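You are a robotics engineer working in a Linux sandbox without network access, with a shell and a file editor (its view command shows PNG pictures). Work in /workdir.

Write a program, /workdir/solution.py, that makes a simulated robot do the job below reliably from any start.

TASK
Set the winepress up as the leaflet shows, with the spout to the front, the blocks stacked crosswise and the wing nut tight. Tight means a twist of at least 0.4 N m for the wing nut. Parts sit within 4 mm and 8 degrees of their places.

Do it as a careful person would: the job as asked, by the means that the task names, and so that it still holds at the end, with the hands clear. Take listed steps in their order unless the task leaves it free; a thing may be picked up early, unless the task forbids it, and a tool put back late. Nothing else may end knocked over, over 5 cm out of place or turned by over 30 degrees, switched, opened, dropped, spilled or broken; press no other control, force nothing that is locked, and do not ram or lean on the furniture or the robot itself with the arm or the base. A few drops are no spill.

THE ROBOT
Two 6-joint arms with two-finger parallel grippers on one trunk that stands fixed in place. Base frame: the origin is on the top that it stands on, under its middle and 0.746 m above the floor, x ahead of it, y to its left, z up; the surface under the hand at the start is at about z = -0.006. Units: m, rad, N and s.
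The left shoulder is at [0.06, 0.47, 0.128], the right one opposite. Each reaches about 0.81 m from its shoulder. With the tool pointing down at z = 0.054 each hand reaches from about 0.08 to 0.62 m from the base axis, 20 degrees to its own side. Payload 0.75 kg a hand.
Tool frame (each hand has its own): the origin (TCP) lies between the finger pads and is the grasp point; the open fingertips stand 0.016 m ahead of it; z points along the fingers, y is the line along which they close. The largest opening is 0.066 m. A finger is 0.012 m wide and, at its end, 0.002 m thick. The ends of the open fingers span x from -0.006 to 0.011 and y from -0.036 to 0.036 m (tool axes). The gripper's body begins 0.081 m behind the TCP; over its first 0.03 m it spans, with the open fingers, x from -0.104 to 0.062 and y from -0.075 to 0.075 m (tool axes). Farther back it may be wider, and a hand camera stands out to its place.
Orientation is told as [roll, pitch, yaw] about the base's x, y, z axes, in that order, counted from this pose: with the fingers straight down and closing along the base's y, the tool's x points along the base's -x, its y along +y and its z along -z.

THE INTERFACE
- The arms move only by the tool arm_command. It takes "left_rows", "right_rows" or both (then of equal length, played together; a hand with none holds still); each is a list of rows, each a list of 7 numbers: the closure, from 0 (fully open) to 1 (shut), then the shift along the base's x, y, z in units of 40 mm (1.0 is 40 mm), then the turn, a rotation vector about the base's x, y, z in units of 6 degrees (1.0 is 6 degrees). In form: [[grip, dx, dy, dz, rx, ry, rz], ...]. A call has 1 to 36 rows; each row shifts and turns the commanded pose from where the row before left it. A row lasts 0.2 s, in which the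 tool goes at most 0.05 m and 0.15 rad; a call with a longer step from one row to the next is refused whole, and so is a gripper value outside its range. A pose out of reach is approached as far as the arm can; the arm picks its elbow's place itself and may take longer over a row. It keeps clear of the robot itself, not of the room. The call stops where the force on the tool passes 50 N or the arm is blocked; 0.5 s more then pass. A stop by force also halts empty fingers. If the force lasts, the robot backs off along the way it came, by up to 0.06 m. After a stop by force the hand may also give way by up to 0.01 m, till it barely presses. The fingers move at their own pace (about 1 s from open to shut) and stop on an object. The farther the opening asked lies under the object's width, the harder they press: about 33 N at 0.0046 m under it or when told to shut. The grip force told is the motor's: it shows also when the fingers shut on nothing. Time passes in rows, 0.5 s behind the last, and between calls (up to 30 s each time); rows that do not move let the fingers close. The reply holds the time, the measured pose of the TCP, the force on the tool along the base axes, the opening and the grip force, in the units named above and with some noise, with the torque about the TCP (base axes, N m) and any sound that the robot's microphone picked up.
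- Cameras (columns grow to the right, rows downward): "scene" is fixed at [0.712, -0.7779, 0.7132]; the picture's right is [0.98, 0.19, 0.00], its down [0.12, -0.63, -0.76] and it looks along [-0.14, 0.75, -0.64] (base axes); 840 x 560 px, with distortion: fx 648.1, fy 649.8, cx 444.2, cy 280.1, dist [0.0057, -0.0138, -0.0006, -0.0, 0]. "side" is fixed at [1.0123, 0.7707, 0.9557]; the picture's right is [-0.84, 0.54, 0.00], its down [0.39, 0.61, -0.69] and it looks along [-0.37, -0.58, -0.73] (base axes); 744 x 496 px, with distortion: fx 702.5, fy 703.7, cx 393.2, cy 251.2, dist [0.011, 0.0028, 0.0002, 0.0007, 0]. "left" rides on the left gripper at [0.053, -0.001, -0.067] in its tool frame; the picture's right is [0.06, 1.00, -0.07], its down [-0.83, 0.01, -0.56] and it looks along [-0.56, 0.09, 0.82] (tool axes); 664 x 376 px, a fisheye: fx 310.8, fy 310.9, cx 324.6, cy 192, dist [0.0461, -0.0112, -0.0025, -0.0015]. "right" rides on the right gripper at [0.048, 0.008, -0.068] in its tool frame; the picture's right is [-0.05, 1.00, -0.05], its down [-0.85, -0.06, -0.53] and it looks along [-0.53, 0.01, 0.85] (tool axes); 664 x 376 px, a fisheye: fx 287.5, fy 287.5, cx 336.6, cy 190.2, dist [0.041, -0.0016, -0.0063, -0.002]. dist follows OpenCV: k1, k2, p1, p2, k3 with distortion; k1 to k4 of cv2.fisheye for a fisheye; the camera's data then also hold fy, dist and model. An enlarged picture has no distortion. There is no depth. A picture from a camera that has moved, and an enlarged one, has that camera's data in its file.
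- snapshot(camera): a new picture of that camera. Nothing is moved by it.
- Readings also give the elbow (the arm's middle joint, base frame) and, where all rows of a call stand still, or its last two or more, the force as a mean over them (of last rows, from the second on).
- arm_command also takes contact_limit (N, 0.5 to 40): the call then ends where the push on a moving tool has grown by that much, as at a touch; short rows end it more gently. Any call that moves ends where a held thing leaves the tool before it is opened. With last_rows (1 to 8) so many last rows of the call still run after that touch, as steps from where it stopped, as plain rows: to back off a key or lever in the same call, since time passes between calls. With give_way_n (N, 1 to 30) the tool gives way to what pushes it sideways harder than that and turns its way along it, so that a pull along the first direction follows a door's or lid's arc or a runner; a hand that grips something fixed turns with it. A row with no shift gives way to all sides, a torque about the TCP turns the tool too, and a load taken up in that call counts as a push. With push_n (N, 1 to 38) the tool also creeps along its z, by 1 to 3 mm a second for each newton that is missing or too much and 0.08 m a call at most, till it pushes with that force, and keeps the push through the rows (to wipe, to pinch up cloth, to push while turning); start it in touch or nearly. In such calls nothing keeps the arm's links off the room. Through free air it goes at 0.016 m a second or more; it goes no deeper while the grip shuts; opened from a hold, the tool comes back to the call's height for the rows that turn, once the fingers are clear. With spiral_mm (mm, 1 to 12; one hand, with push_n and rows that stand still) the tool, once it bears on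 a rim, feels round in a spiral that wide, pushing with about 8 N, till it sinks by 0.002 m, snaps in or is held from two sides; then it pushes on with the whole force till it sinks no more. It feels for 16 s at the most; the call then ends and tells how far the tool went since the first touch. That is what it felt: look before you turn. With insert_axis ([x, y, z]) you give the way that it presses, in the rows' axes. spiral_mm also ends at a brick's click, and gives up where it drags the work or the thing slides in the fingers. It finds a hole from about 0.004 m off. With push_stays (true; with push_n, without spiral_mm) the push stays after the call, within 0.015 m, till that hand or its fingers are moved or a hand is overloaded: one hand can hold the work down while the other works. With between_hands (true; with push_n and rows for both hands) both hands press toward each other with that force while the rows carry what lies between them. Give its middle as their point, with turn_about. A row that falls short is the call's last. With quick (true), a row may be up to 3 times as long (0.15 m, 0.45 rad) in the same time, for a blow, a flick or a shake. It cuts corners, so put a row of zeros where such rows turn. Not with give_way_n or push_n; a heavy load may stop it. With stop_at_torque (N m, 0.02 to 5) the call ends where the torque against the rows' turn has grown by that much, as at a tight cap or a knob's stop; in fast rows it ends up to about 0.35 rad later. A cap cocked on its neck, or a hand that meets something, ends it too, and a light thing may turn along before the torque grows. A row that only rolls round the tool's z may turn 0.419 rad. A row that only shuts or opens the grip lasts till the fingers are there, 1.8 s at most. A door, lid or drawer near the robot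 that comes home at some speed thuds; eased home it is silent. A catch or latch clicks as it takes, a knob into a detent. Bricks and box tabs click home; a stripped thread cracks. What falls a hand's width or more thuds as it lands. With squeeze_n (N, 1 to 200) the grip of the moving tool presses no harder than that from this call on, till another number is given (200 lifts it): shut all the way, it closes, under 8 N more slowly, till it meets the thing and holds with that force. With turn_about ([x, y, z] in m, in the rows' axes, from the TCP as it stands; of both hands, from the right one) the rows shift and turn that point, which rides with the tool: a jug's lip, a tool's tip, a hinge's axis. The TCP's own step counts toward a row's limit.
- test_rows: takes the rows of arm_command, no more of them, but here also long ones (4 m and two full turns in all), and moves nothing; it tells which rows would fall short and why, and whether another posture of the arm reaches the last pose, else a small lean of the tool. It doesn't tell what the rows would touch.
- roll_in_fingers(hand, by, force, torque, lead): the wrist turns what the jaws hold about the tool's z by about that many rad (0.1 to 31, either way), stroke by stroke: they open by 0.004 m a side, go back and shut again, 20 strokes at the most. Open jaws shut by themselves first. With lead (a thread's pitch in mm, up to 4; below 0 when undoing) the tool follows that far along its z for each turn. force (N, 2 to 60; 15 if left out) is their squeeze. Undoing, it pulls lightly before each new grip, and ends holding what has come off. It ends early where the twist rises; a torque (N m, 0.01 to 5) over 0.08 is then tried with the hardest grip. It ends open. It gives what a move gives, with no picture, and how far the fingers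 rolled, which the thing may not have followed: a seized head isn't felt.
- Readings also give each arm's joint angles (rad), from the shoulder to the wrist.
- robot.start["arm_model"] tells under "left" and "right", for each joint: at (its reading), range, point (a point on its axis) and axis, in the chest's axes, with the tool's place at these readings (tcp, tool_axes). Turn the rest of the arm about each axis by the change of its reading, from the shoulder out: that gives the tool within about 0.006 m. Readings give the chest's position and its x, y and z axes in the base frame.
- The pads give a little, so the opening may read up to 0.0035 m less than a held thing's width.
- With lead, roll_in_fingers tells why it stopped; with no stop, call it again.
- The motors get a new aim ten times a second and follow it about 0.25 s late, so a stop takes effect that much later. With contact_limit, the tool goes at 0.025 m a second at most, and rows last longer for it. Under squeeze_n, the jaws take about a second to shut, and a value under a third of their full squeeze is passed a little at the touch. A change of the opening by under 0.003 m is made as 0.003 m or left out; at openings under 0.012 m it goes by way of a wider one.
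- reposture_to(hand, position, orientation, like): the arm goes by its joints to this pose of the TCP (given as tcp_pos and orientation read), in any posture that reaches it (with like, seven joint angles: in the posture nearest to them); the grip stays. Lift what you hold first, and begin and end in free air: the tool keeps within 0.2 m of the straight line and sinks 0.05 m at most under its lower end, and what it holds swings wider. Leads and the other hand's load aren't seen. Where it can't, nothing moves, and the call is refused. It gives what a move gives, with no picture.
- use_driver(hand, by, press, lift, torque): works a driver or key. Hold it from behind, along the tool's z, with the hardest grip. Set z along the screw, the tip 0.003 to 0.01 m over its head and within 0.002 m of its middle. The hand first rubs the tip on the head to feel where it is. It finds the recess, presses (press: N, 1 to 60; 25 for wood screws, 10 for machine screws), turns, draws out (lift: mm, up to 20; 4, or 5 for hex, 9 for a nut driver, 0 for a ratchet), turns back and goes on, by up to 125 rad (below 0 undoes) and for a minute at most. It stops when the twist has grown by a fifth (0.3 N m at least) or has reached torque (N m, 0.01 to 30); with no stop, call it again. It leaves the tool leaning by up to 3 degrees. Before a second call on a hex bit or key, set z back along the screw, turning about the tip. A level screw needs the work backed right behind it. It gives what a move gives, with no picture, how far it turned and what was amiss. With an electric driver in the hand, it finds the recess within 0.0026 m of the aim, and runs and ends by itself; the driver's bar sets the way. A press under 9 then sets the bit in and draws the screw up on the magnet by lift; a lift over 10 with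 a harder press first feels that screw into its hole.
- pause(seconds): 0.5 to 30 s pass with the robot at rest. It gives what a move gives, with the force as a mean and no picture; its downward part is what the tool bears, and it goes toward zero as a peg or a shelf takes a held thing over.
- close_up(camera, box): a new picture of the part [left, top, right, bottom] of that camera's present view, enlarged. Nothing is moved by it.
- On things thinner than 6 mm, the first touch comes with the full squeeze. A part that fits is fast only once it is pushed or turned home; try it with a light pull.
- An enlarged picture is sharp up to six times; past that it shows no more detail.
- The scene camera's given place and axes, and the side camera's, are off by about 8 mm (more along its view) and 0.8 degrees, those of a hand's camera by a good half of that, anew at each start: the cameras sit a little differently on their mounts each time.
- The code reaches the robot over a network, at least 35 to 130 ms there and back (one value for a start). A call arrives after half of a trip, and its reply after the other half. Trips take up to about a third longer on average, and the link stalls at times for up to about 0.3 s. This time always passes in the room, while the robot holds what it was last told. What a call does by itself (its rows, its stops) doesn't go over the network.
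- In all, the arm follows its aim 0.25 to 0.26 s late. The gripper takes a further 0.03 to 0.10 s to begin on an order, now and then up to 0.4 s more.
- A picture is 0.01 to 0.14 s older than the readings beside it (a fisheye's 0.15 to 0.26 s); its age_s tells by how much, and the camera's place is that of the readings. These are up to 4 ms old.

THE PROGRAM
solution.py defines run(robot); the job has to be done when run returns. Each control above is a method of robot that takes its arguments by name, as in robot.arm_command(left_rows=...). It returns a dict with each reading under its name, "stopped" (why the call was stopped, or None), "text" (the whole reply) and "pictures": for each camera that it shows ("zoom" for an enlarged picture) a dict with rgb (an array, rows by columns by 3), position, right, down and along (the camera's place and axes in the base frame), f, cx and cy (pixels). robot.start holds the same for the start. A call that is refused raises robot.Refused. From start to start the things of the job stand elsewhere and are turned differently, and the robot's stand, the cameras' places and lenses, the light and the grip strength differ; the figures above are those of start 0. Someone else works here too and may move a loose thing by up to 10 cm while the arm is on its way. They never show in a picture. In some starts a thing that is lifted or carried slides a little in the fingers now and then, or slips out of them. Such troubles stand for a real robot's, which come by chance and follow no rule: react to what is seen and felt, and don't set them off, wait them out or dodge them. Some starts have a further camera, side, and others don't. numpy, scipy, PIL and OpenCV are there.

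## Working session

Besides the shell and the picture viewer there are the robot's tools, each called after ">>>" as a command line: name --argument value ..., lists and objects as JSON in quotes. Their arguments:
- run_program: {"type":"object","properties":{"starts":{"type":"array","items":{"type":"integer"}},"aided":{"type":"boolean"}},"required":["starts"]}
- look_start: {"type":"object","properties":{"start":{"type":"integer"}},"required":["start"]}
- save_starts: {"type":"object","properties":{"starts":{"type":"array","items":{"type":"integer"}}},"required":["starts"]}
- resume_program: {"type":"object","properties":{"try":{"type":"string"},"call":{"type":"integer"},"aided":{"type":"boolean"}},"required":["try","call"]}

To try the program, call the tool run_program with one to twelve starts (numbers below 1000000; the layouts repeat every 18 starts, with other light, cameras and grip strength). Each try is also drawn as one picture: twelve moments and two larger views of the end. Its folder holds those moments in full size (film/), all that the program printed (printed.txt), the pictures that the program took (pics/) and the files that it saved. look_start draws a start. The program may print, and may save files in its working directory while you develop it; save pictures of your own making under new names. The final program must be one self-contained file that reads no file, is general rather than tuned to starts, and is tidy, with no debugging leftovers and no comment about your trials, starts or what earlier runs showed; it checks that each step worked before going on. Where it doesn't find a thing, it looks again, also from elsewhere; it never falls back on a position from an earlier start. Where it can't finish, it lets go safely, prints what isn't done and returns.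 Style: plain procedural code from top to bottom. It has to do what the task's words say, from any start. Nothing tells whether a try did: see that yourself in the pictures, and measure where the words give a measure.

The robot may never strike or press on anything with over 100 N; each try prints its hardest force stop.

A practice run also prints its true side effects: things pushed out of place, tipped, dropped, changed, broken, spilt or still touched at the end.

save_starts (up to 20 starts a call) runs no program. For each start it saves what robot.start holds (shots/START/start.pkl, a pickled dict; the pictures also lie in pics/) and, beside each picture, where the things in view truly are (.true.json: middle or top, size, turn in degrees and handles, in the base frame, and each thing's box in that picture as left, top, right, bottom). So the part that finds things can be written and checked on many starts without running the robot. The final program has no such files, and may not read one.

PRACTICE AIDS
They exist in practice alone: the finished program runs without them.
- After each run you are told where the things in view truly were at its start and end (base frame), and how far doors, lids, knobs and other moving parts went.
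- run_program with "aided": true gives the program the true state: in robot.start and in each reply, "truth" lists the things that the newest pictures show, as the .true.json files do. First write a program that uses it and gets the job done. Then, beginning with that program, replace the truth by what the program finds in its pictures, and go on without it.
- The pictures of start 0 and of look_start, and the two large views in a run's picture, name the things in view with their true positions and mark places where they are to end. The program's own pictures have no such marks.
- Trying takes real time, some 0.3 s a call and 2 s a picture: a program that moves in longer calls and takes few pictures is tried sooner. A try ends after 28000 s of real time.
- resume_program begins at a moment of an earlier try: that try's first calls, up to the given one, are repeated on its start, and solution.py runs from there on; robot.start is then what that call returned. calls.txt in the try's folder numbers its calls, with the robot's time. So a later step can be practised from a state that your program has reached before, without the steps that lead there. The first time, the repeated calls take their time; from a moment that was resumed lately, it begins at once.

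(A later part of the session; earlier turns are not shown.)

```bash
cd /workdir && cat src/c_vision.py src/e_motion.py
```

```text
# ---------------------------------------------------------------- pictures

def eye(camera):
    return f"camera {camera}" if camera in HANDS else camera


def project(lens, points):
    """Pixels of points that are given in the camera's axes."""
    k = lens.get("dist", np.zeros(5))
    if lens.get("model") == "fisheye":
        off_axis = np.hypot(points[..., :1], points[..., 1:2]) + 1e-9
        angle = np.arctan2(off_axis, points[..., 2:])
        square = np.minimum(angle * angle, 2)
        flat = points[..., :2] * (angle * (1 + square * (k[0] + square * (k[1] + square * (k[2] + square * k[3])))) / off_axis)
    else:
        flat = points[..., :2] / np.maximum(points[..., 2:], 1e-3)
        square = np.minimum(flat[..., :1] ** 2 + flat[..., 1:] ** 2, 2)
        flat = flat * (1 + square * (k[0] + square * (k[1] + square * k[4])) + 2 * flat @ [[k[3]], [k[2]]]) + square * [k[3], k[2]]
    return flat * [lens["f"], lens.get("fy", lens["f"])] + [lens["cx"], lens["cy"]]


def in_picture(lens, pixels, margin=3):
    height, width = lens["rgb"].shape[:2]
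    inside = (pixels > margin).all(-1) & (pixels < [width - 1 - margin, height - 1 - margin]).all(-1)
    return inside & (norm(pixels - [lens["cx"], lens["cy"]]) < width * 0.47) if lens.get("model") == "fisheye" else inside


def picture(camera, centre=None, radius=None):
    """A new picture: the whole view, or enlarged around a point. None if the point is out of view."""
    if centre is None:
        return prepared(state["robot"].snapshot(camera=camera)["pictures"][camera], camera)
    lens, point = state["lenses"][camera], apply(inverse(place(eye(camera))), centre)
    middle, size = project(lens, point), np.array(lens["rgb"].shape[1::-1])
    if point[2] < 0.02 or not in_picture(lens, middle):
        return None
    half = np.clip(lens["f"] * radius / norm(point), 40, 160)
    corners = np.r_[np.maximum(middle - half, 0), np.minimum(middle + half, size)]
    return prepared(state["robot"].close_up(camera=camera, box=[int(c) for c in corners])["pictures"]["zoom"], camera)


def prepared(shot, camera):
    """Adds a picture's Lab colours, their slopes, and the edges' directions as vectors of the doubled angle."""
    colours = cv2.cvtColor(shot["rgb"].astype(np.float32) / 255, cv2.COLOR_RGB2Lab)
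    smooth = cv2.GaussianBlur(colours * np.float32([1, 1.5, 1.5]), (0, 0), 0.7)
    across, down = cv2.Sobel(smooth, -1, 1, 0) / 8, cv2.Sobel(smooth, -1, 0, 1) / 8
    tensor = np.dstack([(across ** 2 - down ** 2).sum(2), 2 * (across * down).sum(2), (across ** 2 + down ** 2).sum(2)])
    tensor = cv2.GaussianBlur(tensor, (0, 0), 0.8)
    grain = float(np.clip(3 * np.median(tensor[::4, ::4, 2]), 1.5, 6))
    return dict(shot, camera=camera, colours=colours, across=across, down=down, grain=grain,
                directions=tensor[..., :2] / (cv2.dilate(tensor[..., 2], np.ones((3, 3))) + 2 * grain)[..., None])


def sample(image, pixels):
    return cv2.remap(image, pixels.astype(np.float32), None, cv2.INTER_LINEAR)


def edge_pixels(view, points, along):
    """Pixels of edge samples, and the edges' normals in the picture."""
    pixels = project(view, points)
    return pixels, unit(project(view, points + 1e-4 * along) - pixels)[..., ::-1] * [-1, 1]


def doubled(normals):
    return np.stack([normals[..., 0] ** 2 - normals[..., 1] ** 2, 2 * normals[..., 0] * normals[..., 1]], -1)


def screens(camera):
    """All that can hide something from a camera, in its axes: triangles by thing, and the balls of the arms."""
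    back = inverse(place(eye(camera)))
    names = known(THINGS[1:]) + fingers("left") + fingers("right")
    faces = [apply(back @ place(name), SHAPES[kind(name)]["faces"] * factors(name)) for name in names]
    arms = [body(hand, read_joints(hand), reading(hand, "finger_gap")) for hand in HANDS if hand != camera]
    return faces, apply(back, np.concatenate([arm[0] for arm in arms])), np.concatenate([arm[1] for arm in arms])


def behind_faces(points, faces):
    normals = np.cross(faces[:, 1] - faces[:, 0], faces[:, 2] - faces[:, 0])
    depths = (normals * faces[:, 0]).sum(1)
    faces, normals, depths = faces[depths < 0], normals[depths < 0], depths[depths < 0]
    covered = (points - 0.0012 * unit(points)) @ normals.T < depths
    for corner in range(3):
        covered &= points @ np.cross(faces[:, corner - 1], faces[:, corner]).T < 0
    return covered.any(1)


def hidden(points, screen):
    meshes, centres, radii = screen
    rays = unit(points)
    ahead = np.clip(rays @ centres.T, 0, norm(points)[:, None])
    result = (norm(centres) ** 2 - 2 * ahead * (rays @ centres.T) + ahead ** 2 < radii ** 2).any(1)
    for faces in meshes:
        middle = faces.mean((0, 1))
        near = ~result & (norm(np.cross(rays, middle)) < norm(faces - middle).max())
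        if near.any():
            result[near] = behind_faces(points[near], faces)
    return result


def facing(model, points, viewpoint):
    """Weights of a shape's edge samples: whole on its outline, less on its creases, none where they face away."""
    toward = viewpoint - points
    a, b = (toward * model["face_a"]).sum(1) > 0, (toward * model["face_b"]).sum(1) > 0
    return np.where(a != b, 1.0, 0.6 * (a & model["sharp"]))


def visible_edges(view, names):
    """Samples of the edges that should show, a few pixels apart: points, directions, weights and owners."""
    back, screen, found = inverse(place(eye(view["camera"]))), screens(view["camera"]), []
    for owner, name in enumerate(names):
        model, pose = SHAPES[kind(name)], back @ place(name)
        weights = facing(model, model["points"] * factors(name), inverse(pose)[:3, 3])
        chosen = np.argsort(-weights, kind="stable")[:np.count_nonzero(weights)]
        points = apply(pose, model["points"] * factors(name))
        chosen = chosen[(points[chosen, 2] > 0.015) & in_picture(view, project(view, points[chosen]))]
        cells = (project(view, points[chosen]) // 2.5) @ [1, 4096]
        chosen = np.sort(chosen[np.unique(cells, return_index=True)[1]])
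        chosen = chosen[::len(chosen) // 400 + 1]
        chosen = chosen[~hidden(points[chosen], screen)]
        found.append((points[chosen], model["along"][chosen] @ pose[:3, :3].T, weights[chosen], np.full(len(chosen), owner)))
    return [np.concatenate(column) for column in zip(*found)]


# ---------------------------------------------------------------- fitting the belief to a picture

GOOD_MATCH = 0.33


def linearised(view, names, root):
    """The visible edges, with how they move in the camera's axes along each column of a root of the covariance."""
    points, along, weights, owners = visible_edges(view, names)
    camera, camera_moves = place(eye(view["camera"])), influence(eye(view["camera"]))
    moves = np.zeros((len(points), 3, root.shape[1]))
    for owner in np.unique(owners):
        name, world = names[owner], apply(camera, points[owners == owner])
        pose, motion = place(name), (influence(name) - camera_moves) @ root
        growth = root[entry("size")][SHAPES[kind(name)]["size"]] / factors(name)[:, None]
        shifts = motion[:3] - np.cross(np.eye(3), world[:, None]) @ motion[3:] + (pose[:3, :3] * apply(inverse(pose), world)[:, None]) @ growth
        moves[owners == owner] = camera[:3, :3].T @ shifts
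    slack = np.hypot(0.7, 0.0003 * view["f"] / norm(points))
    return {"points": points, "along": along, "weights": weights, "owners": owners, "moves": moves, "slack": slack}


def slopes(view, edges, points):
    """Pixels, normals, and how far each edge sample goes along its normal for each of the fit's numbers."""
    pixels, normals = edge_pixels(view, points, edges["along"])
    by_axis = ((project(view, points[:, None] + 1e-5 * np.eye(3)) - pixels[:, None]) * normals[:, None]).sum(2) / 1e-5
    return pixels, normals, (by_axis[:, None] @ edges["moves"])[:, 0]


def nearest_edges(view, pixels, normals, spread):
    """For each sample the offset along its normal to the likeliest edge in the picture, and the trust in it."""
    reach = int(min(2 * spread.max(), 14)) + 2
    steps = np.arange(-reach, reach + 1.0)
    line = pixels[:, None] + steps[:, None] * normals[:, None]
    aside = 1.2 * normals[:, None, ::-1] * [1, -1]
    across, down = [(sample(view[key], line - aside) + sample(view[key], line + aside)) / 2 for key in ("across", "down")]
    nx, ny = normals.T[:, :, None, None].astype(np.float32)
    strength, askew = norm(across * nx + down * ny), norm(across * ny - down * nx)[:, 1:-1]
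    before, middle, after = strength[:, :-2], strength[:, 1:-1], strength[:, 2:]
    peak = (middle > before) & (middle >= after)
    offsets = steps[1:-1] + peak * 0.5 * (before - after) / np.minimum(before - 2 * middle + after, -1e-6)
    trust = peak * middle ** 2 / (middle ** 2 + 6 * askew ** 2 + view["grain"]) * np.exp(-0.5 * (offsets / spread[:, None]) ** 2)
    best = np.arange(len(pixels)), (trust * np.minimum(middle + 2, 12) ** 0.5).argmax(1)
    return offsets[best], trust[best]


def unclaimed(pixels, normals, offsets):
    """False where the edge that a sample found lies nearer to another, parallel edge of the model."""
    found = pixels + offsets[:, None] * normals
    near = cKDTree(pixels).query(found, 6)[1]
    parallel = np.abs((normals[near] * normals[:, None]).sum(2)) > 0.9
    nearer = np.abs((normals[near] * (found[:, None] - pixels[near])).sum(2)) < np.abs(offsets)[:, None] - 0.3
    apart = np.abs((normals[near] * (pixels[:, None] - pixels[near])).sum(2)) > 1.2
    return ~(parallel & nearer & apart & (norm(found[:, None] - pixels[near]) < 14)).any(1)


def guesses(view, edges):
    """A few distinct starting points for a fit, from a random search that narrows down on the picture's edges."""
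    _, normals, rows = slopes(view, edges, edges["points"])
    _, sizes, axes = np.linalg.svd(rows * np.sqrt(edges["weights"] / edges["weights"].sum())[:, None], full_matrices=False)
    count, starts = min(np.count_nonzero(sizes > 1.2), 7), [np.zeros(rows.shape[1])]
    if count == 0:
        return starts
    sizes, axes, few = sizes[:count], axes[:count], slice(None, None, len(rows) // 160 + 1)
    moves = (edges["moves"][few] @ axes.T).reshape(-1, count).T
    wanted = (doubled(normals[few]) * edges["weights"][few, None]).ravel() / edges["weights"][few].sum()
    random = np.random.default_rng(0)
    tries = random.normal(size=(int(np.clip(60 * np.prod(np.maximum(sizes / 2, 1)), 300, 5000)), count)) * 1.2 * sizes / (sizes + 2)
    for blur in (4.0, 2.0, 1.0):
        field = cv2.GaussianBlur(view["directions"], (0, 0), blur)
        pixels = project(view, edges["points"][few] + (tries @ moves).reshape(len(tries), -1, 3))
        scores = sample(field, pixels).reshape(len(tries), -1) @ wanted * np.hypot(1, blur) - 0.004 * (tries ** 2).sum(1)
        ranked, best = tries[np.argsort(-scores)], []
        while len(ranked) and len(best) < 12:
            best.append(ranked[0])
            ranked = ranked[norm((ranked - ranked[0]) * sizes) > blur + 1]
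        tries = np.r_[best, np.repeat(best, 60, 0) + random.normal(size=(60 * len(best), count)) * np.minimum(0.5 * blur / sizes, 0.8)]
    return starts + [guess @ axes for guess in best[:3]]


def refined(view, edges, centre, guess, spreads):
    """Robust least squares from a guess. Gives the score, the numbers, the trust by sample and the information."""
    totals = np.bincount(edges["owners"], edges["weights"])
    share = edges["weights"] * 8 / np.maximum(totals, 60)[edges["owners"]] / edges["slack"] ** 2
    for spread in spreads:
        pixels, normals, rows = slopes(view, edges, edges["points"] + edges["moves"] @ (guess - centre))
        offsets, trust = nearest_edges(view, pixels, normals, np.hypot(spread, edges["slack"]))
        trust = trust * unclaimed(pixels, normals, offsets)
        weighted = rows.T * (share * trust)
        information = weighted @ rows + np.eye(len(guess))
        guess = guess + np.linalg.solve(information, weighted @ offsets - guess)
    return trust @ edges["weights"] / edges["weights"].sum() - 0.003 * guess @ guess, guess, trust, information


def covariance_root(view, names):
    """Columns that span the doubt about how these things lie relative to the camera."""
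    rows = [influence(name) - influence(eye(view["camera"])) for name in names]
    rows = np.vstack(rows + [np.eye(len(state["doubt"]))[entry("size")]])
    sizes, axes = np.linalg.eigh(rows @ state["doubt"] @ rows.T)
    return state["doubt"] @ rows.T @ axes[:, sizes > 1e-12] / np.sqrt(sizes[sizes > 1e-12])


def fit(view, names, good=GOOD_MATCH):
    """Fits things to a picture together and learns from those that match. Gives the match of each one that shows."""
    _, _, weights, owners = visible_edges(view, names)
    names = [name for owner, name in enumerate(names) if weights[owners == owner].sum() > 18]
    prior, match = state["belief"], {}
    if not names:
        return match
    root = covariance_root(view, names)
    edges = linearised(view, names, root)
    starts = guesses(view, edges)
    numbers = max((refined(view, edges, starts[0], start, (4, 3, 2, 1, 0.7)) for start in starts), key=lambda result: result[0])[1]
    while names:
        state["belief"] = corrected(prior, root @ numbers)
        edges = linearised(view, names, root)
        state["belief"] = prior
        if len(edges["points"]) < 12:
            return {**match, **dict.fromkeys(names, 0.0)}
        _, numbers, trust, information = refined(view, edges, numbers, numbers, (1.5, 1, 0.7, 0.7))
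        for owner, name in enumerate(names):
            weights = edges["weights"] * (edges["owners"] == owner)
            match[name] = trust @ weights / (weights.sum() + 4)
        if min(match[name] for name in names) >= good:
            state["belief"] = corrected(prior, root @ numbers)
            state["doubt"] = state["doubt"] - root @ (np.eye(len(numbers)) - np.linalg.inv(information)) @ root.T
            break
        names = [name for name in names if match[name] >= good]
    return match


# ---------------------------------------------------------------- moving an arm

STIFFNESS = np.array([200, 137, 310, 80, 130, 40])
TORQUE_NOISE = np.array([0.8, 0.8, 0.5, 0.1, 0.1, 0.1])
PAD = np.array([0.003, 0, 0.009])
FULL_OPENING = 0.066


def send(hand, steps):
    """Plays rows of shifts and turns with the present closure."""
    rows = [[state["closure"][hand], *map(float, step / np.repeat([0.04, 6 * DEG], 3))] for step in steps]
    for first in range(0, len(rows), 36):
        note(state["robot"].arm_command(**{f"{hand}_rows": rows[first:first + 36]}))
        if state["reply"]["stopped"]:
            raise Trouble(f"the {hand} arm stopped: {state['reply']['stopped']}")


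def open_to(hand, opening):
    closure = float(np.clip(1 - opening / FULL_OPENING, 0, 1))
    if abs(closure - state["closure"][hand]) > 0.02:
        state["closure"][hand] = closure
        send(hand, np.zeros((3, 6)))


def weight(hand):
    """Force and torque about the TCP from what the hand holds."""
    name = held(hand)
    if name is None:
        return np.zeros(6)
    force = -9.81 * MASS[kind(name)] * Z
    return np.r_[force, np.cross(place(name)[:3, 3] - tool(hand)[:3, 3], force)]


def torque_bounds(hand, joints):
    """The motor torques at which the joints begin to turn backward and forward."""
    pose, lifting = links(hand, joints)[2], -jacobian(hand, joints).T @ weight(hand)
    reach = norm((apply(pose, -HAND_LENGTH * Z) - SHOULDER[hand])[:2])
    middle = np.array([0, 0.34 - 2.4 * reach, -0.2, 0, 0, 0]) + lifting
    width = np.array([0.4, 0.45 + 4.9 * reach, 1.7, 0.1, 0.35, 0.05]) + 0.2 * np.abs(lifting)
    return np.array([middle - width, middle + width])


def motor_torques(hand):
    """What the motors spend now. The robot tells the part that goes into friction as a force at the wrist."""
    force = np.array(state["reply"].get(f"{hand}_mean force", reading(hand, "ft_force")))
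    torque = reading(hand, "torque") - np.cross(HAND_LENGTH * read_pose(hand)[:3, 2], force - weight(hand)[:3])
    return -jacobian(hand, read_joints(hand)).T @ np.r_[force, torque]


def drive(hand, path):
    """Follows joint angles, a row each. The aim leads every joint by what it takes to overcome its friction."""
    last, torque = read_joints(hand), motor_torques(hand)
    surprise = torque - (state["aim"].get(hand, last) - last) * STIFFNESS
    lead, senses = torque - 0.65 * np.clip(surprise, -TORQUE_NOISE, TORQUE_NOISE), np.zeros(6)
    aims = [last + lead / STIFFNESS]
    for joints in path:
        backward, forward = torque_bounds(hand, joints) + state["trim"][hand]
        moving = np.abs(joints - last) > 0.0012
        senses = np.where(moving, np.sign(joints - last), senses)
        lead = np.select([senses < 0, senses > 0], [backward, forward], np.clip(lead, backward, forward))
        if len(aims) == 1:
            aims.append(last + lead / STIFFNESS)
        last, aim = np.where(moving, joints, last), joints + lead / STIFFNESS
        step = difference(*links(hand, np.array([aim, aims[-1]]))[2])
        aims += list(np.linspace(aims[-1], aim, int(max(norm(step[:3]) / 0.046, norm(step[3:]) / 0.14)) + 2)[1:])
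    state["aim"][hand] = aims[-1]
    poses = links(hand, np.array(aims + aims[-1:] * 2))[2]
    send(hand, [difference(b, a) for a, b in zip(poses, poses[1:])])
    state["shortfall"] = (senses, (path[-1] - read_joints(hand)) * STIFFNESS)


def trim(hand):
    """Learns from the last move, which met nothing, how much more torque the joints take than reckoned."""
    senses, torques = state["shortfall"]
    gains = 0.3 * np.abs(senses) + 0.2 * np.outer([-1, 1], senses)
    state["trim"][hand] = 0.95 * state["trim"][hand] + gains * [0.3, 1, 0.6, 0.3, 0.3, 0.3] * np.clip(torques, -2 * TORQUE_NOISE, 2 * TORQUE_NOISE)


def straight(hand, start, end, stride):
    step = difference(end, start)
    count = int(max(norm(step[:3]) / stride, norm(step[3:]) / (5 * stride))) + 1
    return joints_for(hand, nudged(start, step * np.arange(1, count + 1)[:, None] / count))


def glide(hand, pose, stride=0.012):
    path = straight(hand, tool(hand), pose, stride)
    if not np.isfinite(strain(path, spare=0)).all() or np.abs(np.diff([read_joints(hand), *path], axis=0)).max() > 0.7:
        raise Trouble(f"out of the {hand} arm's reach")
    drive(hand, path)


def settle(hand, pose, level=0.0009, height=0.0015):
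    """Glides to a pose and corrects until the readings are within these bounds of it. Tells whether they are."""
    for _ in range(5):
        miss = difference(pose, tool(hand))
        if norm(miss[:2]) < level and abs(miss[2]) < height and norm(miss[3:]) < 0.012:
            return True
        glide(hand, pose)
        trim(hand)
    return False


# ---------------------------------------------------------------- keeping clear

LOWEST = np.array([-2.5, -1.2, 0.8, -2.9, 0.12, -2.95])
HIGHEST = np.array([2.5, 1.19, 2.8, 2.9, 1.97, 2.95])
BERTH = 0.03
TIP_POINTS = SHAPES["finger+"]["points"][SHAPES["finger+"]["sharp"]]


def strain(joints, spare=1.0):
    """A cost that grows toward the joints' limits, the stretched elbow and the straight wrist, and is infinite at them."""
    room = np.minimum(joints - LOWEST, HIGHEST - joints) - spare * np.array([0.1, 0.03, 0.13, 0.15, 0.12, 0.15])
    cost = (np.maximum(1 - room / [0.3, 0.15, 0.25, 0.8, 0.25, 0.5], 0) ** 2) @ [1, 1, 2, 1, 1, 1]
    return np.where((room > 0).all(-1), cost, np.inf)


def skin(name):
    return SHAPES[kind(name)]["skin"] * factors(name)


def obstacles(*without):
    return cKDTree(np.concatenate([apply(place(name), skin(name)) for name in known(THINGS[1:]) if name not in without]))


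def over_board(points, border=0.0):
    return (np.abs(apply(inverse(place("board")), points)[..., :2]) < factors("board")[:2] * [0.405, 0.154] - border).all(-1)


def clearance(points, tree, horizon):
    ground = place("board")[2, 3] - 0.0115 * ~over_board(points, -0.005)
    return np.minimum(tree.query(points, distance_upper_bound=horizon)[0], points[..., 2] - ground)


def room(hand, joints, opening, tree, horizon, load=np.zeros((0, 3))):
    """For each posture, how far the points of the fingertips and the load, and the arm's balls, are from other things."""
    centres, radii = body(hand, joints, opening)
    tips = TIP_POINTS + Y * opening / 2
    balls = np.zeros(centres.shape[:2])
    for group in (radii < 0.02, radii >= 0.02):
        balls[:, group] = clearance(centres[:, group], tree, 1.45 * radii[group].max() + horizon) - radii[group]
    return clearance(apply(tool(hand, joints), np.concatenate([tips, tips * [1, -1, 1], load])), tree, horizon), balls, radii


def crowding(hand, joints, opening, tree):
    """For each posture a cost that is 0 with room to spare and passes 1 about where the arm touches something."""
    tips, balls, radii = room(hand, joints, opening, tree, 0.004)
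    return 0.5 * (np.maximum(1 - tips / 0.004, 0) ** 2).sum(1) + 2 * (np.maximum(1 - balls / (0.45 * radii), 0) ** 2).sum(1)


def least_room(hand, joints, opening, tree):
    name = held(hand)
    load = apply(state["belief"][name], skin(name)[:400]) if name else np.zeros((0, 3))
    return np.hstack(room(hand, joints, opening, tree, BERTH, load)[:2]).min(1, initial=BERTH)


def arms_apart(hand, joints, other_joints):
    """The least distance between one arm in any of these postures and the other arm."""
    (mine, my_radii), (its, its_radii) = body(hand, joints, FULL_OPENING), body(other(hand), other_joints, FULL_OPENING)
    return np.nanmin(norm(mine[:, :, None] - its) - my_radii[:, None] - its_radii, initial=1.0)


def lifted(hand, pose, height, reach=0.555):
    """The pose raised, and drawn toward the shoulder as far as it takes to keep the wrist within reach."""
    wrist = apply(raised(pose, height), -HAND_LENGTH * Z) - SHOULDER[hand]
    excess = max(norm(wrist[:2]) - np.sqrt(max(reach ** 2 - wrist[2] ** 2, 0.02)), 0) if height else 0
    return frame(-excess * unit(wrist * [1, 1, 0])) @ raised(pose, height)


def route(hand, corners, stride):
    """Joint angles through these corners, in steps that move the tool by about a stride."""
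    path = []
    for start, end in zip(corners, corners[1:]):
        poses = links(hand, np.linspace(start, end, 6))[2]
        steps = np.array([difference(b, a) for a, b in zip(poses, poses[1:])])
        count = int(np.ceil(max(norm(steps[:, :3]).sum(), norm(steps[:, 3:]).sum() / 4, np.abs(end - start).max() / 5) / stride - 0.05))
        path += list(np.linspace(start, end, count + 1)[1:])
    return np.array(path or [corners[-1]])


def exits(hand, joints, tree):
    """Ways out from a posture as lists of postures: upward by some heights, also after a step into the roomiest direction."""
    pose, ways = tool(hand, joints), []
    around = np.arange(8) * np.pi / 4 + heading(pose)
    steps = np.vstack([swept((0.05, 0.01), around), swept((0.035, 0.035), around)])
    paths = [joints_for(hand, frame(steps * part) @ pose) for part in (0.25, 0.5, 0.75, 1)]
    usable = np.isfinite(strain(paths[-1], spare=0))
    firsts = [[joints]]
    if usable.any():
        free = sum(np.sqrt(np.maximum(least_room(hand, path[usable], reading(hand, "finger_gap"), tree), 0)) for path in paths)
        firsts.append([joints, paths[-1][usable][(free - 0.003 * strain(paths[-1][usable], spare=0)).argmax()]])
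    for first in firsts:
        ups = [joints_for(hand, lifted(hand, tool(hand, first[-1]), height)) for height in (0.04, 0.1, 0.16, 0.22, 0.28)]
        ways += [first] + [first + [up] for up in ups if np.isfinite(strain(up, spare=0))]
    return ways


def travel(hand, pose):
    """Goes to a pose by a short way that keeps the arm and its load clear."""
    start, end, tree = read_joints(hand), joints_for(hand, pose), obstacles(held(hand))
    if not np.isfinite(strain(end, spare=0)):
        raise Trouble(f"out of the {hand} arm's reach")
    ends = np.array([start, end])
    free_at_ends = least_room(hand, ends, reading(hand, "finger_gap"), tree)

    def length(way):
        return norm(np.diff(tool(hand, np.array(way))[:, :3, 3], axis=0)).sum()

    def risk(way):
        path = route(hand, way, 0.012)
        from_ends = norm(tool(hand, path)[:, None, :3, 3] - tool(hand, ends)[:, :3, 3])
        wanted = (free_at_ends + from_ends / 3).min(1, initial=BERTH)
        free = least_room(hand, path, reading(hand, "finger_gap"), tree)
        blocked = (free < np.minimum(wanted - 0.006, 0.004)).any() or arms_apart(hand, path[2::3], read_joints(other(hand))) < 0.025
        return np.inf if blocked else (np.maximum(wanted - free, 0) ** 3).sum() / 0.02 ** 3

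    outs, ins = [[(risk(way), way) for way in exits(hand, joints, tree)] for joints in ends]
    ways = [(a + b + length(out + back[::-1]), out, back) for a, out in outs for b, back in ins]
    best = (np.inf, None)
    for least, out, back in sorted(ways, key=lambda way: way[0]):
        if least < best[0]:
            best = min(best, (least + risk([out[-1], back[-1]]), out + back[::-1]), key=lambda way: way[0])
    if best[1] is None:
        raise Trouble(f"no free way for the {hand} arm")
    drive(hand, route(hand, best[1], 0.018 if held(hand) else 0.028))
    trim(hand)
```

```bash
cd /workdir && cat src/f_plan.py src/g_skills.py
```

```text
# ---------------------------------------------------------------- choosing grips

WIDTH = {"pan": 0.003, "basket": 0.004, "moon": 0.014, "block": 0.02, "plate": 0.0282, "nut": 0.03, "stand": 0.0116}
SEAT = {"pan": 0.034, "basket": 0.038, "moon": 0.095, "lower": 0.125, "upper": 0.145, "plate": 0.165, "nut": 0.1975}
TILTS = np.array([-30, -15, 0, 15, 27, 37, 45, 52]) * DEG


def pinches(what):
    """Where a kind of thing can be pinched: (x, y, z) in mm, the azimuth along the pinched faces in degrees, and a cost."""
    around = range(0, 360, 15)
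    if what == "pan":
        return [(*swept((75.5, 15.5), np.array([a * DEG]))[0], a + side, 0) for a in around if abs(a - 270) > 20 for side in (90, -90)]
    if what == "basket":
        return [(*swept((51.4, 68), np.array([a * DEG]))[0], a + side, 0) for a in around if 20 < a % 180 < 160 for side in (90, -90)]
    if what == "moon":
        return [(25, y, 21.5, a, (y / 35) ** 2) for y in (-22, -11, 0, 11, 22) for a in (90, -90)]
    if what == "block":
        return [(x, 0, 11.5, a, (x / 50) ** 2) for x in (-32, -22, -11, 0, 11, 22, 32) for a in (0, 180)]
    if what in ("plate", "stand"):
        return [(0, 0, 18 if what == "plate" else 50, a, 0) for a in around]
    return [(0, 0, 13, a + side, (a / 35) ** 2) for a in (-30, -15, 0, 15, 30) for side in (0, 180)]


def grips(name, lean=0.0):
    """All grips as tool poses in the thing's axes, leaning sideways by so much, and their costs."""
    table = np.array(pinches(kind(name)))
    pinch = frame(table[:, :3] * scale() / 1000) @ about(Z, table[:, 3] * DEG) @ about(X, lean)
    poses = pinch[:, None] @ pointing(0, TILTS) @ frame(-PAD)
    return poses.reshape(-1, 4, 4), (table[:, 4:] + ((TILTS - 0.4) / 1.0) ** 2).ravel()


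def opening_for(name):
    return WIDTH[kind(name)] * scale() + 0.012


def rolled(angle):
    """A block tipped over one of its long bottom edges."""
    edge_at = Y * -np.sign(angle) * 0.01 * scale()
    return frame(edge_at) @ about(X, angle) @ frame(-edge_at)


def hover_height(name, goal):
    """How far over its place, given in the stand's axes, a part is lined up."""
    if kind(name) in ("moon", "block"):
        return 0.027 if kind(name) == "moon" else 0.012
    return SPINDLE_TOP * scale() - goal[2, 3] + 0.007


def backed_off(pose):
    """From where a hand looks at its grip before it takes it, and where it goes after letting go."""
    return raised(pose, 0.025) @ frame(Z * -0.045)


def strains(poses, rise, spare=1.0):
    """The strain for each hand at tool poses and on the way up from them."""
    ways = (poses, backed_off(poses), *[raised(poses, height) for height in np.arange(rise, 0, -0.07)])
    return np.stack([np.max([strain(joints_for(hand, way), spare) for way in ways], 0) for hand in HANDS], -2)


def grip_crowding(name, pose, hand, tools, rise, tree):
    """The crowding of tool poses by the other things, on the way up too, and by the gripped thing at its pose."""
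    joints = joints_for(hand, tools)
    ways = [joints, joints_for(hand, backed_off(tools))] + [joints_for(hand, raised(tools, height)) for height in np.arange(rise, 0, -0.05)]
    by_others = np.max([crowding(hand, way, opening_for(name), tree) for way in ways], 0)
    return by_others + 0.5 * crowding(hand, joints, opening_for(name), cKDTree(apply(pose, skin(name))))


def free_poses(name, tree):
    """Poses on the board at which a part can be put down to be gripped anew."""
    middle = skin(name).mean(0) * [1, 1, 0]
    grid = np.array([(x, y, 0) for x in np.linspace(-0.33, 0.33, 13) for y in (-0.11, -0.04, 0.04, 0.11)])
    spots = np.vstack([apply(place("board"), grid), [*apply(place(name), middle)[:2], place("board")[2, 3]]])
    spots = spots[over_board(spots, 0.04) & (tree.query(spots + 0.01 * Z)[0] > 0.03)]
    poses = (frame(spots)[:, None] @ about(Z, np.arange(0, 360, 30) * DEG) @ frame(-middle)).reshape(-1, 4, 4)
    return poses[np.isinf(tree.query(apply(poses, skin(name)[:150]), distance_upper_bound=0.015)[0]).all(1)]


def plan(name, goals, regrips):
    """The cheapest way to bring a part to one of its goals, which are given in the stand's axes.

    Gives the cost, the hand, the grip, the pose at which to let go, and the goal if that pose is one.
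    Crowding is dear to work out, so it is added only where the best way so far passes.
    """
    leans = np.array([0, -10, 10, -20, 20]) * DEG
    pick_leans, goal_leans = leans[:5 if kind(name) in ("moon", "block") else 1], leans[:5 if kind(name) == "block" else 1]
    tree, (level, grip_costs) = obstacles(name), grips(name)
    ends = [(goal, lean) for goal in goals for lean in goal_leans]
    poses = [place(name)] * len(pick_leans) + [place("stand") @ goal @ rolled(lean) for goal, lean in ends]
    first, last = len(pick_leans), len(poses)
    poses = np.array(poses + list(free_poses(name, tree) if regrips else []))
    tools = poses[:, None] @ level
    tools[:first] = [place(name) @ grips(name, lean)[0] for lean in pick_leans]
    rise = max(hover_height(name, goals[0]), 0.025)
    costs = np.concatenate([strains(tools[:first], 0.025), strains(tools[first:last], rise, 1 + 1.5 * MASS[kind(name)]), strains(tools[last:], 0)])
    extra = np.r_[(pick_leans / 0.25) ** 2, [(lean / 0.2) ** 2 for _, lean in ends], 1.3 + 1.5 * norm(poses[last:, :2, 3] - poses[0, :2, 3])]
    costs += extra[:, None, None] + grip_costs / 2
    checked = np.zeros(costs.shape, bool)
    while True:
        onward = np.full(len(poses), np.inf)
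        onward[first:last] = 0
        for _ in range(regrips):
            onward[last:] = (costs[last:] + (costs + onward[:, None, None]).min(0)).min((1, 2), initial=np.inf)
        ahead = costs + onward[:, None, None]
        total, stops = costs + ahead.min(0), []
        at = total[:first].min((1, 2)).argmin()
        if total[at].min() > 25:
            return np.inf, None, None, None, None
        while not first <= at < last:
            hand, grip = np.unravel_index(total[at].argmin(), total[at].shape)
            stops += [(at, hand, grip), (ahead[:, hand, grip].argmin(), hand, grip)]
            at = stops[-1][0]
        if all(checked[stop] for stop in stops):
            (at, hand, grip), to = stops[0], stops[1][0]
            return total[stops[0]], HANDS[hand], inverse(poses[at]) @ tools[at, grip], poses[to], ends[to - first][0] if to < last else None
        for at, hand, grip in [stop for stop in stops if not checked[stop]]:
            likely = np.argsort(np.where(checked[at, hand], np.inf, total[at, hand]))[:12]
            batch = np.unique([grip, *likely[np.isfinite(total[at, hand, likely]) & ~checked[at, hand, likely]]])
            costs[at, hand, batch] += grip_crowding(name, poses[at], HANDS[hand], tools[at, batch], rise if first <= at < last else 0.025, tree)
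            checked[at, hand, batch] = True


def best_plan(names, goals):
    """Of these parts the one that is brought most easily, with its plan."""
    plans = [(*plan(name, goals, 0), name) for name in names]
    if min(found[0] for found in plans) > 3.5:
        plans = [(*plan(name, goals, 3), name) for name in names]
    best = min(plans, key=lambda found: found[0])
    if best[1] is None:
        raise Trouble(f"no grip on the {kind(names[0])} leads to its place")
    return best[1:]


def places(step):
    """The places that the leaflet shows for a step, in the stand's axes: for each one, the poses that are alike."""
    def poses(x, y, *turns):
        return [frame(np.array([x, y, SEAT[step]]) * scale()) @ about(Z, degrees * DEG) for degrees in turns]
    if step == "pan":
        return [poses(0, 0, 0)]
    if step == "basket":
        return [poses(0, 0, 0, 180)]
    if step == "moon":
        return [poses(0, 0, 0), poses(0, 0, 180)]
    if step == "lower":
        return [poses(0, 0.022, 0, 180), poses(0, -0.022, 0, 180)]
    if step == "upper":
        return [poses(0.022, 0, 90, 270), poses(-0.022, 0, 90, 270)]
    return [poses(0, 0, *range(0, 360, 15))]


# ---------------------------------------------------------------- watching

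def learn(view):
    """Fits the fingers with what they hold and the things that lie about. Gives how well each one matches."""
    groups = [fingers(hand) + known([held(hand)]) for hand in sorted(HANDS, key=lambda hand: hand != view["camera"])]
    groups.insert(int(view["camera"] in HANDS), [name for name in known(THINGS[2:]) if not carrier(name)])
    return {name: match for group in groups for name, match in fit(view, group).items()}


def look(camera, centre=None, radius=None):
    view = picture(camera, centre, radius)
    return learn(view) if view else {}


def middle_of(name):
    return apply(place(name), skin(name).mean(0))


def sees(name, hand, *further):
    """Looks with a hand's camera, and closely with further ones. Tells whether any shows the thing where it is believed."""
    matches = [look(hand)] + [look(camera, middle_of(name), 0.12) for camera in further]
    return max(match.get(name, 0) for match in matches) >= GOOD_MATCH


def stand_by(hand, busy_poses):
    """Parks a hand where its camera watches the stand, out of the way of these poses of the other hand."""
    centre, busy = place("stand")[:3, 3], joints_for(other(hand), np.array(busy_poses))
    for distance, tilt in ((0.22, 32), (0.28, 35), (0.34, 35), (0.40, 20)):
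        pose = frame(centre + 0.29 * Z) @ about(Z, bearing(hand, centre)) @ frame(-distance * X) @ pointing(0, tilt * DEG)
        if arms_apart(other(hand), busy, joints_for(hand, pose)) > 0.07:
            break
    open_to(hand, FULL_OPENING)
    if norm(difference(pose, tool(hand))) > 0.04:
        travel(hand, pose)
        look(hand)


# ---------------------------------------------------------------- handling a part

def holds(hand, name):
    gap = reading(hand, "finger_gap")
    return gap > 0.0008 and abs(gap + 0.0015 - WIDTH[kind(name)] * scale()) < 0.004


def check_hold(hand, *cameras):
    """Makes sure that the part is still in the fingers, and looks how it sits there."""
    name = held(hand)
    if not holds(hand, name):
        raise Trouble(f"the {kind(name)} has slipped out of the fingers")
    for spread in (1, 4):
        loosen([name], spread * np.array([0.0007] * 3 + [0.02] * 3), apply(tool(hand), PAD))
        if sees(name, hand, *cameras):
            return
    raise Trouble(f"the {kind(name)} does not show in the fingers")


def grasp(name, hand, grip):
    """Looks at a thing from nearby and shuts the fingers on it."""
    start = backed_off(place(name) @ grip)
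    roomy = least_room(hand, joints_for(hand, start)[None], FULL_OPENING, obstacles())[0] > 0.012
    open_to(hand, FULL_OPENING if roomy else opening_for(name))
    travel(hand, start)
    loosen([name], 0.001 * SLID)
    if not (sees(name, hand) or sees(name, hand, "scene")):
        raise Trouble(f"the {kind(name)} is not where it was")
    open_to(hand, opening_for(name))
    settle(hand, raised(place(name) @ grip, 0.016) @ frame(-0.01 * Z), 0.002, 0.004)
    settle(hand, place(name) @ grip, 0.0015)
    open_to(hand, 0)
    if not holds(hand, name):
        raise Trouble(f"the fingers did not close on the {kind(name)}")


def pick(name, hand, grip):
    """Takes a part with this grip and lifts it."""
    grasp(name, hand, grip)
    hand_over(name, hand)
    loosen([name], [0.0015] * 3 + [0.03, 0.03, 0.08], apply(tool(hand), PAD))
    glide(hand, raised(tool(hand), 0.025), 0.006)
    check_hold(hand)


def holding(hand, pose):
    """The tool's pose that gives the held part this pose."""
    return pose @ inverse(state["belief"][held(hand)])


def release(hand, name):
    """Takes the strain off the arm, opens the fingers just enough and draws them away."""
    drive(hand, [read_joints(hand)])
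    open_to(hand, opening_for(name))
    glide(hand, backed_off(tool(hand)))


def let_go(hand):
    name = held(hand)
    hand_over(name, None)
    release(hand, name)
    loosen([name], [0.0015] * 3 + [0.04] * 3)


def put_down(hand, pose):
    name = held(hand)
    travel(hand, holding(hand, raised(pose, 0.02)))
    check_hold(hand, "scene")
    settle(hand, holding(hand, raised(pose, 0.006)), 0.003, 0.002)
    glide(hand, holding(hand, raised(pose, -0.001)), 0.003)
    let_go(hand)
    rest_on(name, "board", 0)
    sees(name, hand, "scene")


def on_stand(goal, height=0.0):
    """A goal in the base frame."""
    return raised(place("stand") @ goal, height)


def line_up(hand, goal, height):
    """Brings the held part over its goal, looking and correcting in turn."""
    for _ in range(4):
        settle(hand, holding(hand, on_stand(goal, height)))
        check_hold(hand, other(hand), "scene")
        miss = difference(on_stand(goal, height), place(held(hand)))
        if norm(miss[:2]) < 0.0013 and norm(miss[3:]) < 0.03:
            return


def sinks(hand, goal, height):
    """Lowers the held part to a height over its goal, circling a little if it catches. Tells whether it got there."""
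    name, target = held(hand), holding(hand, on_stand(goal, height))
    glide(hand, target, 0.005)
    for radius in (0.002, 0.0035, None):
        if place(name)[2, 3] < on_stand(goal, height)[2, 3] + 0.005:
            trim(hand)
            return True
        if radius:
            drive(hand, joints_for(hand, frame([*swept((radius, 0), np.linspace(0, 2 * np.pi, 9)), 0 * Z]) @ target))
    return False


def put_on(hand, goal):
    """Sets the held part on the press."""
    name = held(hand)
    hover = hover_height(name, goal)
    beside = {"moon": frame(0.012 * X), "block": frame(0.008 * unit(-inverse(goal)[:3, 3] * Y))}.get(kind(name), frame())
    travel(hand, lifted(hand, holding(hand, on_stand(goal @ beside, hover)), 0.018))
    check_hold(hand, other(hand), "scene")
    if kind(name) == "moon":
        stages = [(goal @ frame(-0.001 * X), hover), (goal @ frame(-0.0007 * X), 0.01), (goal, 0.002)]
    elif kind(name) == "block":
        stages = [(goal, 0.008), (goal, 0.002)]
    else:
        stages = [(goal, hover)] + [(goal, height) for height in np.linspace(hover - 0.02, 0.003, int(hover / 0.045) + 1)]
    for _ in range(3):
        line_up(hand, *stages[0])
        if all(sinks(hand, *stage) and not check_hold(hand, other(hand)) for stage in stages[1:]):
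            break
        glide(hand, holding(hand, on_stand(*stages[0])), 0.006)
    else:
        raise Trouble(f"the {kind(name)} does not go down to its place")
    glide(hand, holding(hand, on_stand(stages[-1][0], -0.001)), 0.003)
    for names in [state["stack"]] + [[below] for below in state["stack"][1:]]:
        loosen(names, 0.0005 * SLID)
    let_go(hand)


def sits(name, goal):
    """Whether a part is believed to sit well within the bounds of its goal."""
    centre = frame(skin(name).mean(0))
    miss = difference(place(name) @ centre, on_stand(goal) @ centre)
    turned = 0 if kind(name) in ("plate", "nut") else abs(miss[5])
    return norm(miss[:2]) < 0.003 and abs(miss[2]) < 0.003 and norm(miss[3:5]) < 4 * DEG and turned < 5.5 * DEG


def fill(step):
    """Brings parts to all places of a step."""
    slots, what = places(step), "block" if step in ("lower", "upper") else step
    for _ in range(8 * len(slots)):
        names = [name for name in PARTS if kind(name) == what and name not in state["stack"]]
        hand, grip, pose, goal, name = best_plan(names, sum(slots, []))
        stand_by(other(hand), [raised(end @ grip, height) for end in (place(name), pose) for height in (0, 0.1, 0.2)])
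        pick(name, hand, grip)
        if goal is None:
            put_down(hand, pose)
            continue
        put_on(hand, inverse(place("stand")) @ pose)
        if sees(name, hand, other(hand), "scene") and sits(name, goal):
            state["stack"].append(name)
            slots = [slot for slot in slots if not any(goal is alike for alike in slot)]
        if not slots:
            return
    raise Trouble(f"the {what} does not come to sit in its place")
```

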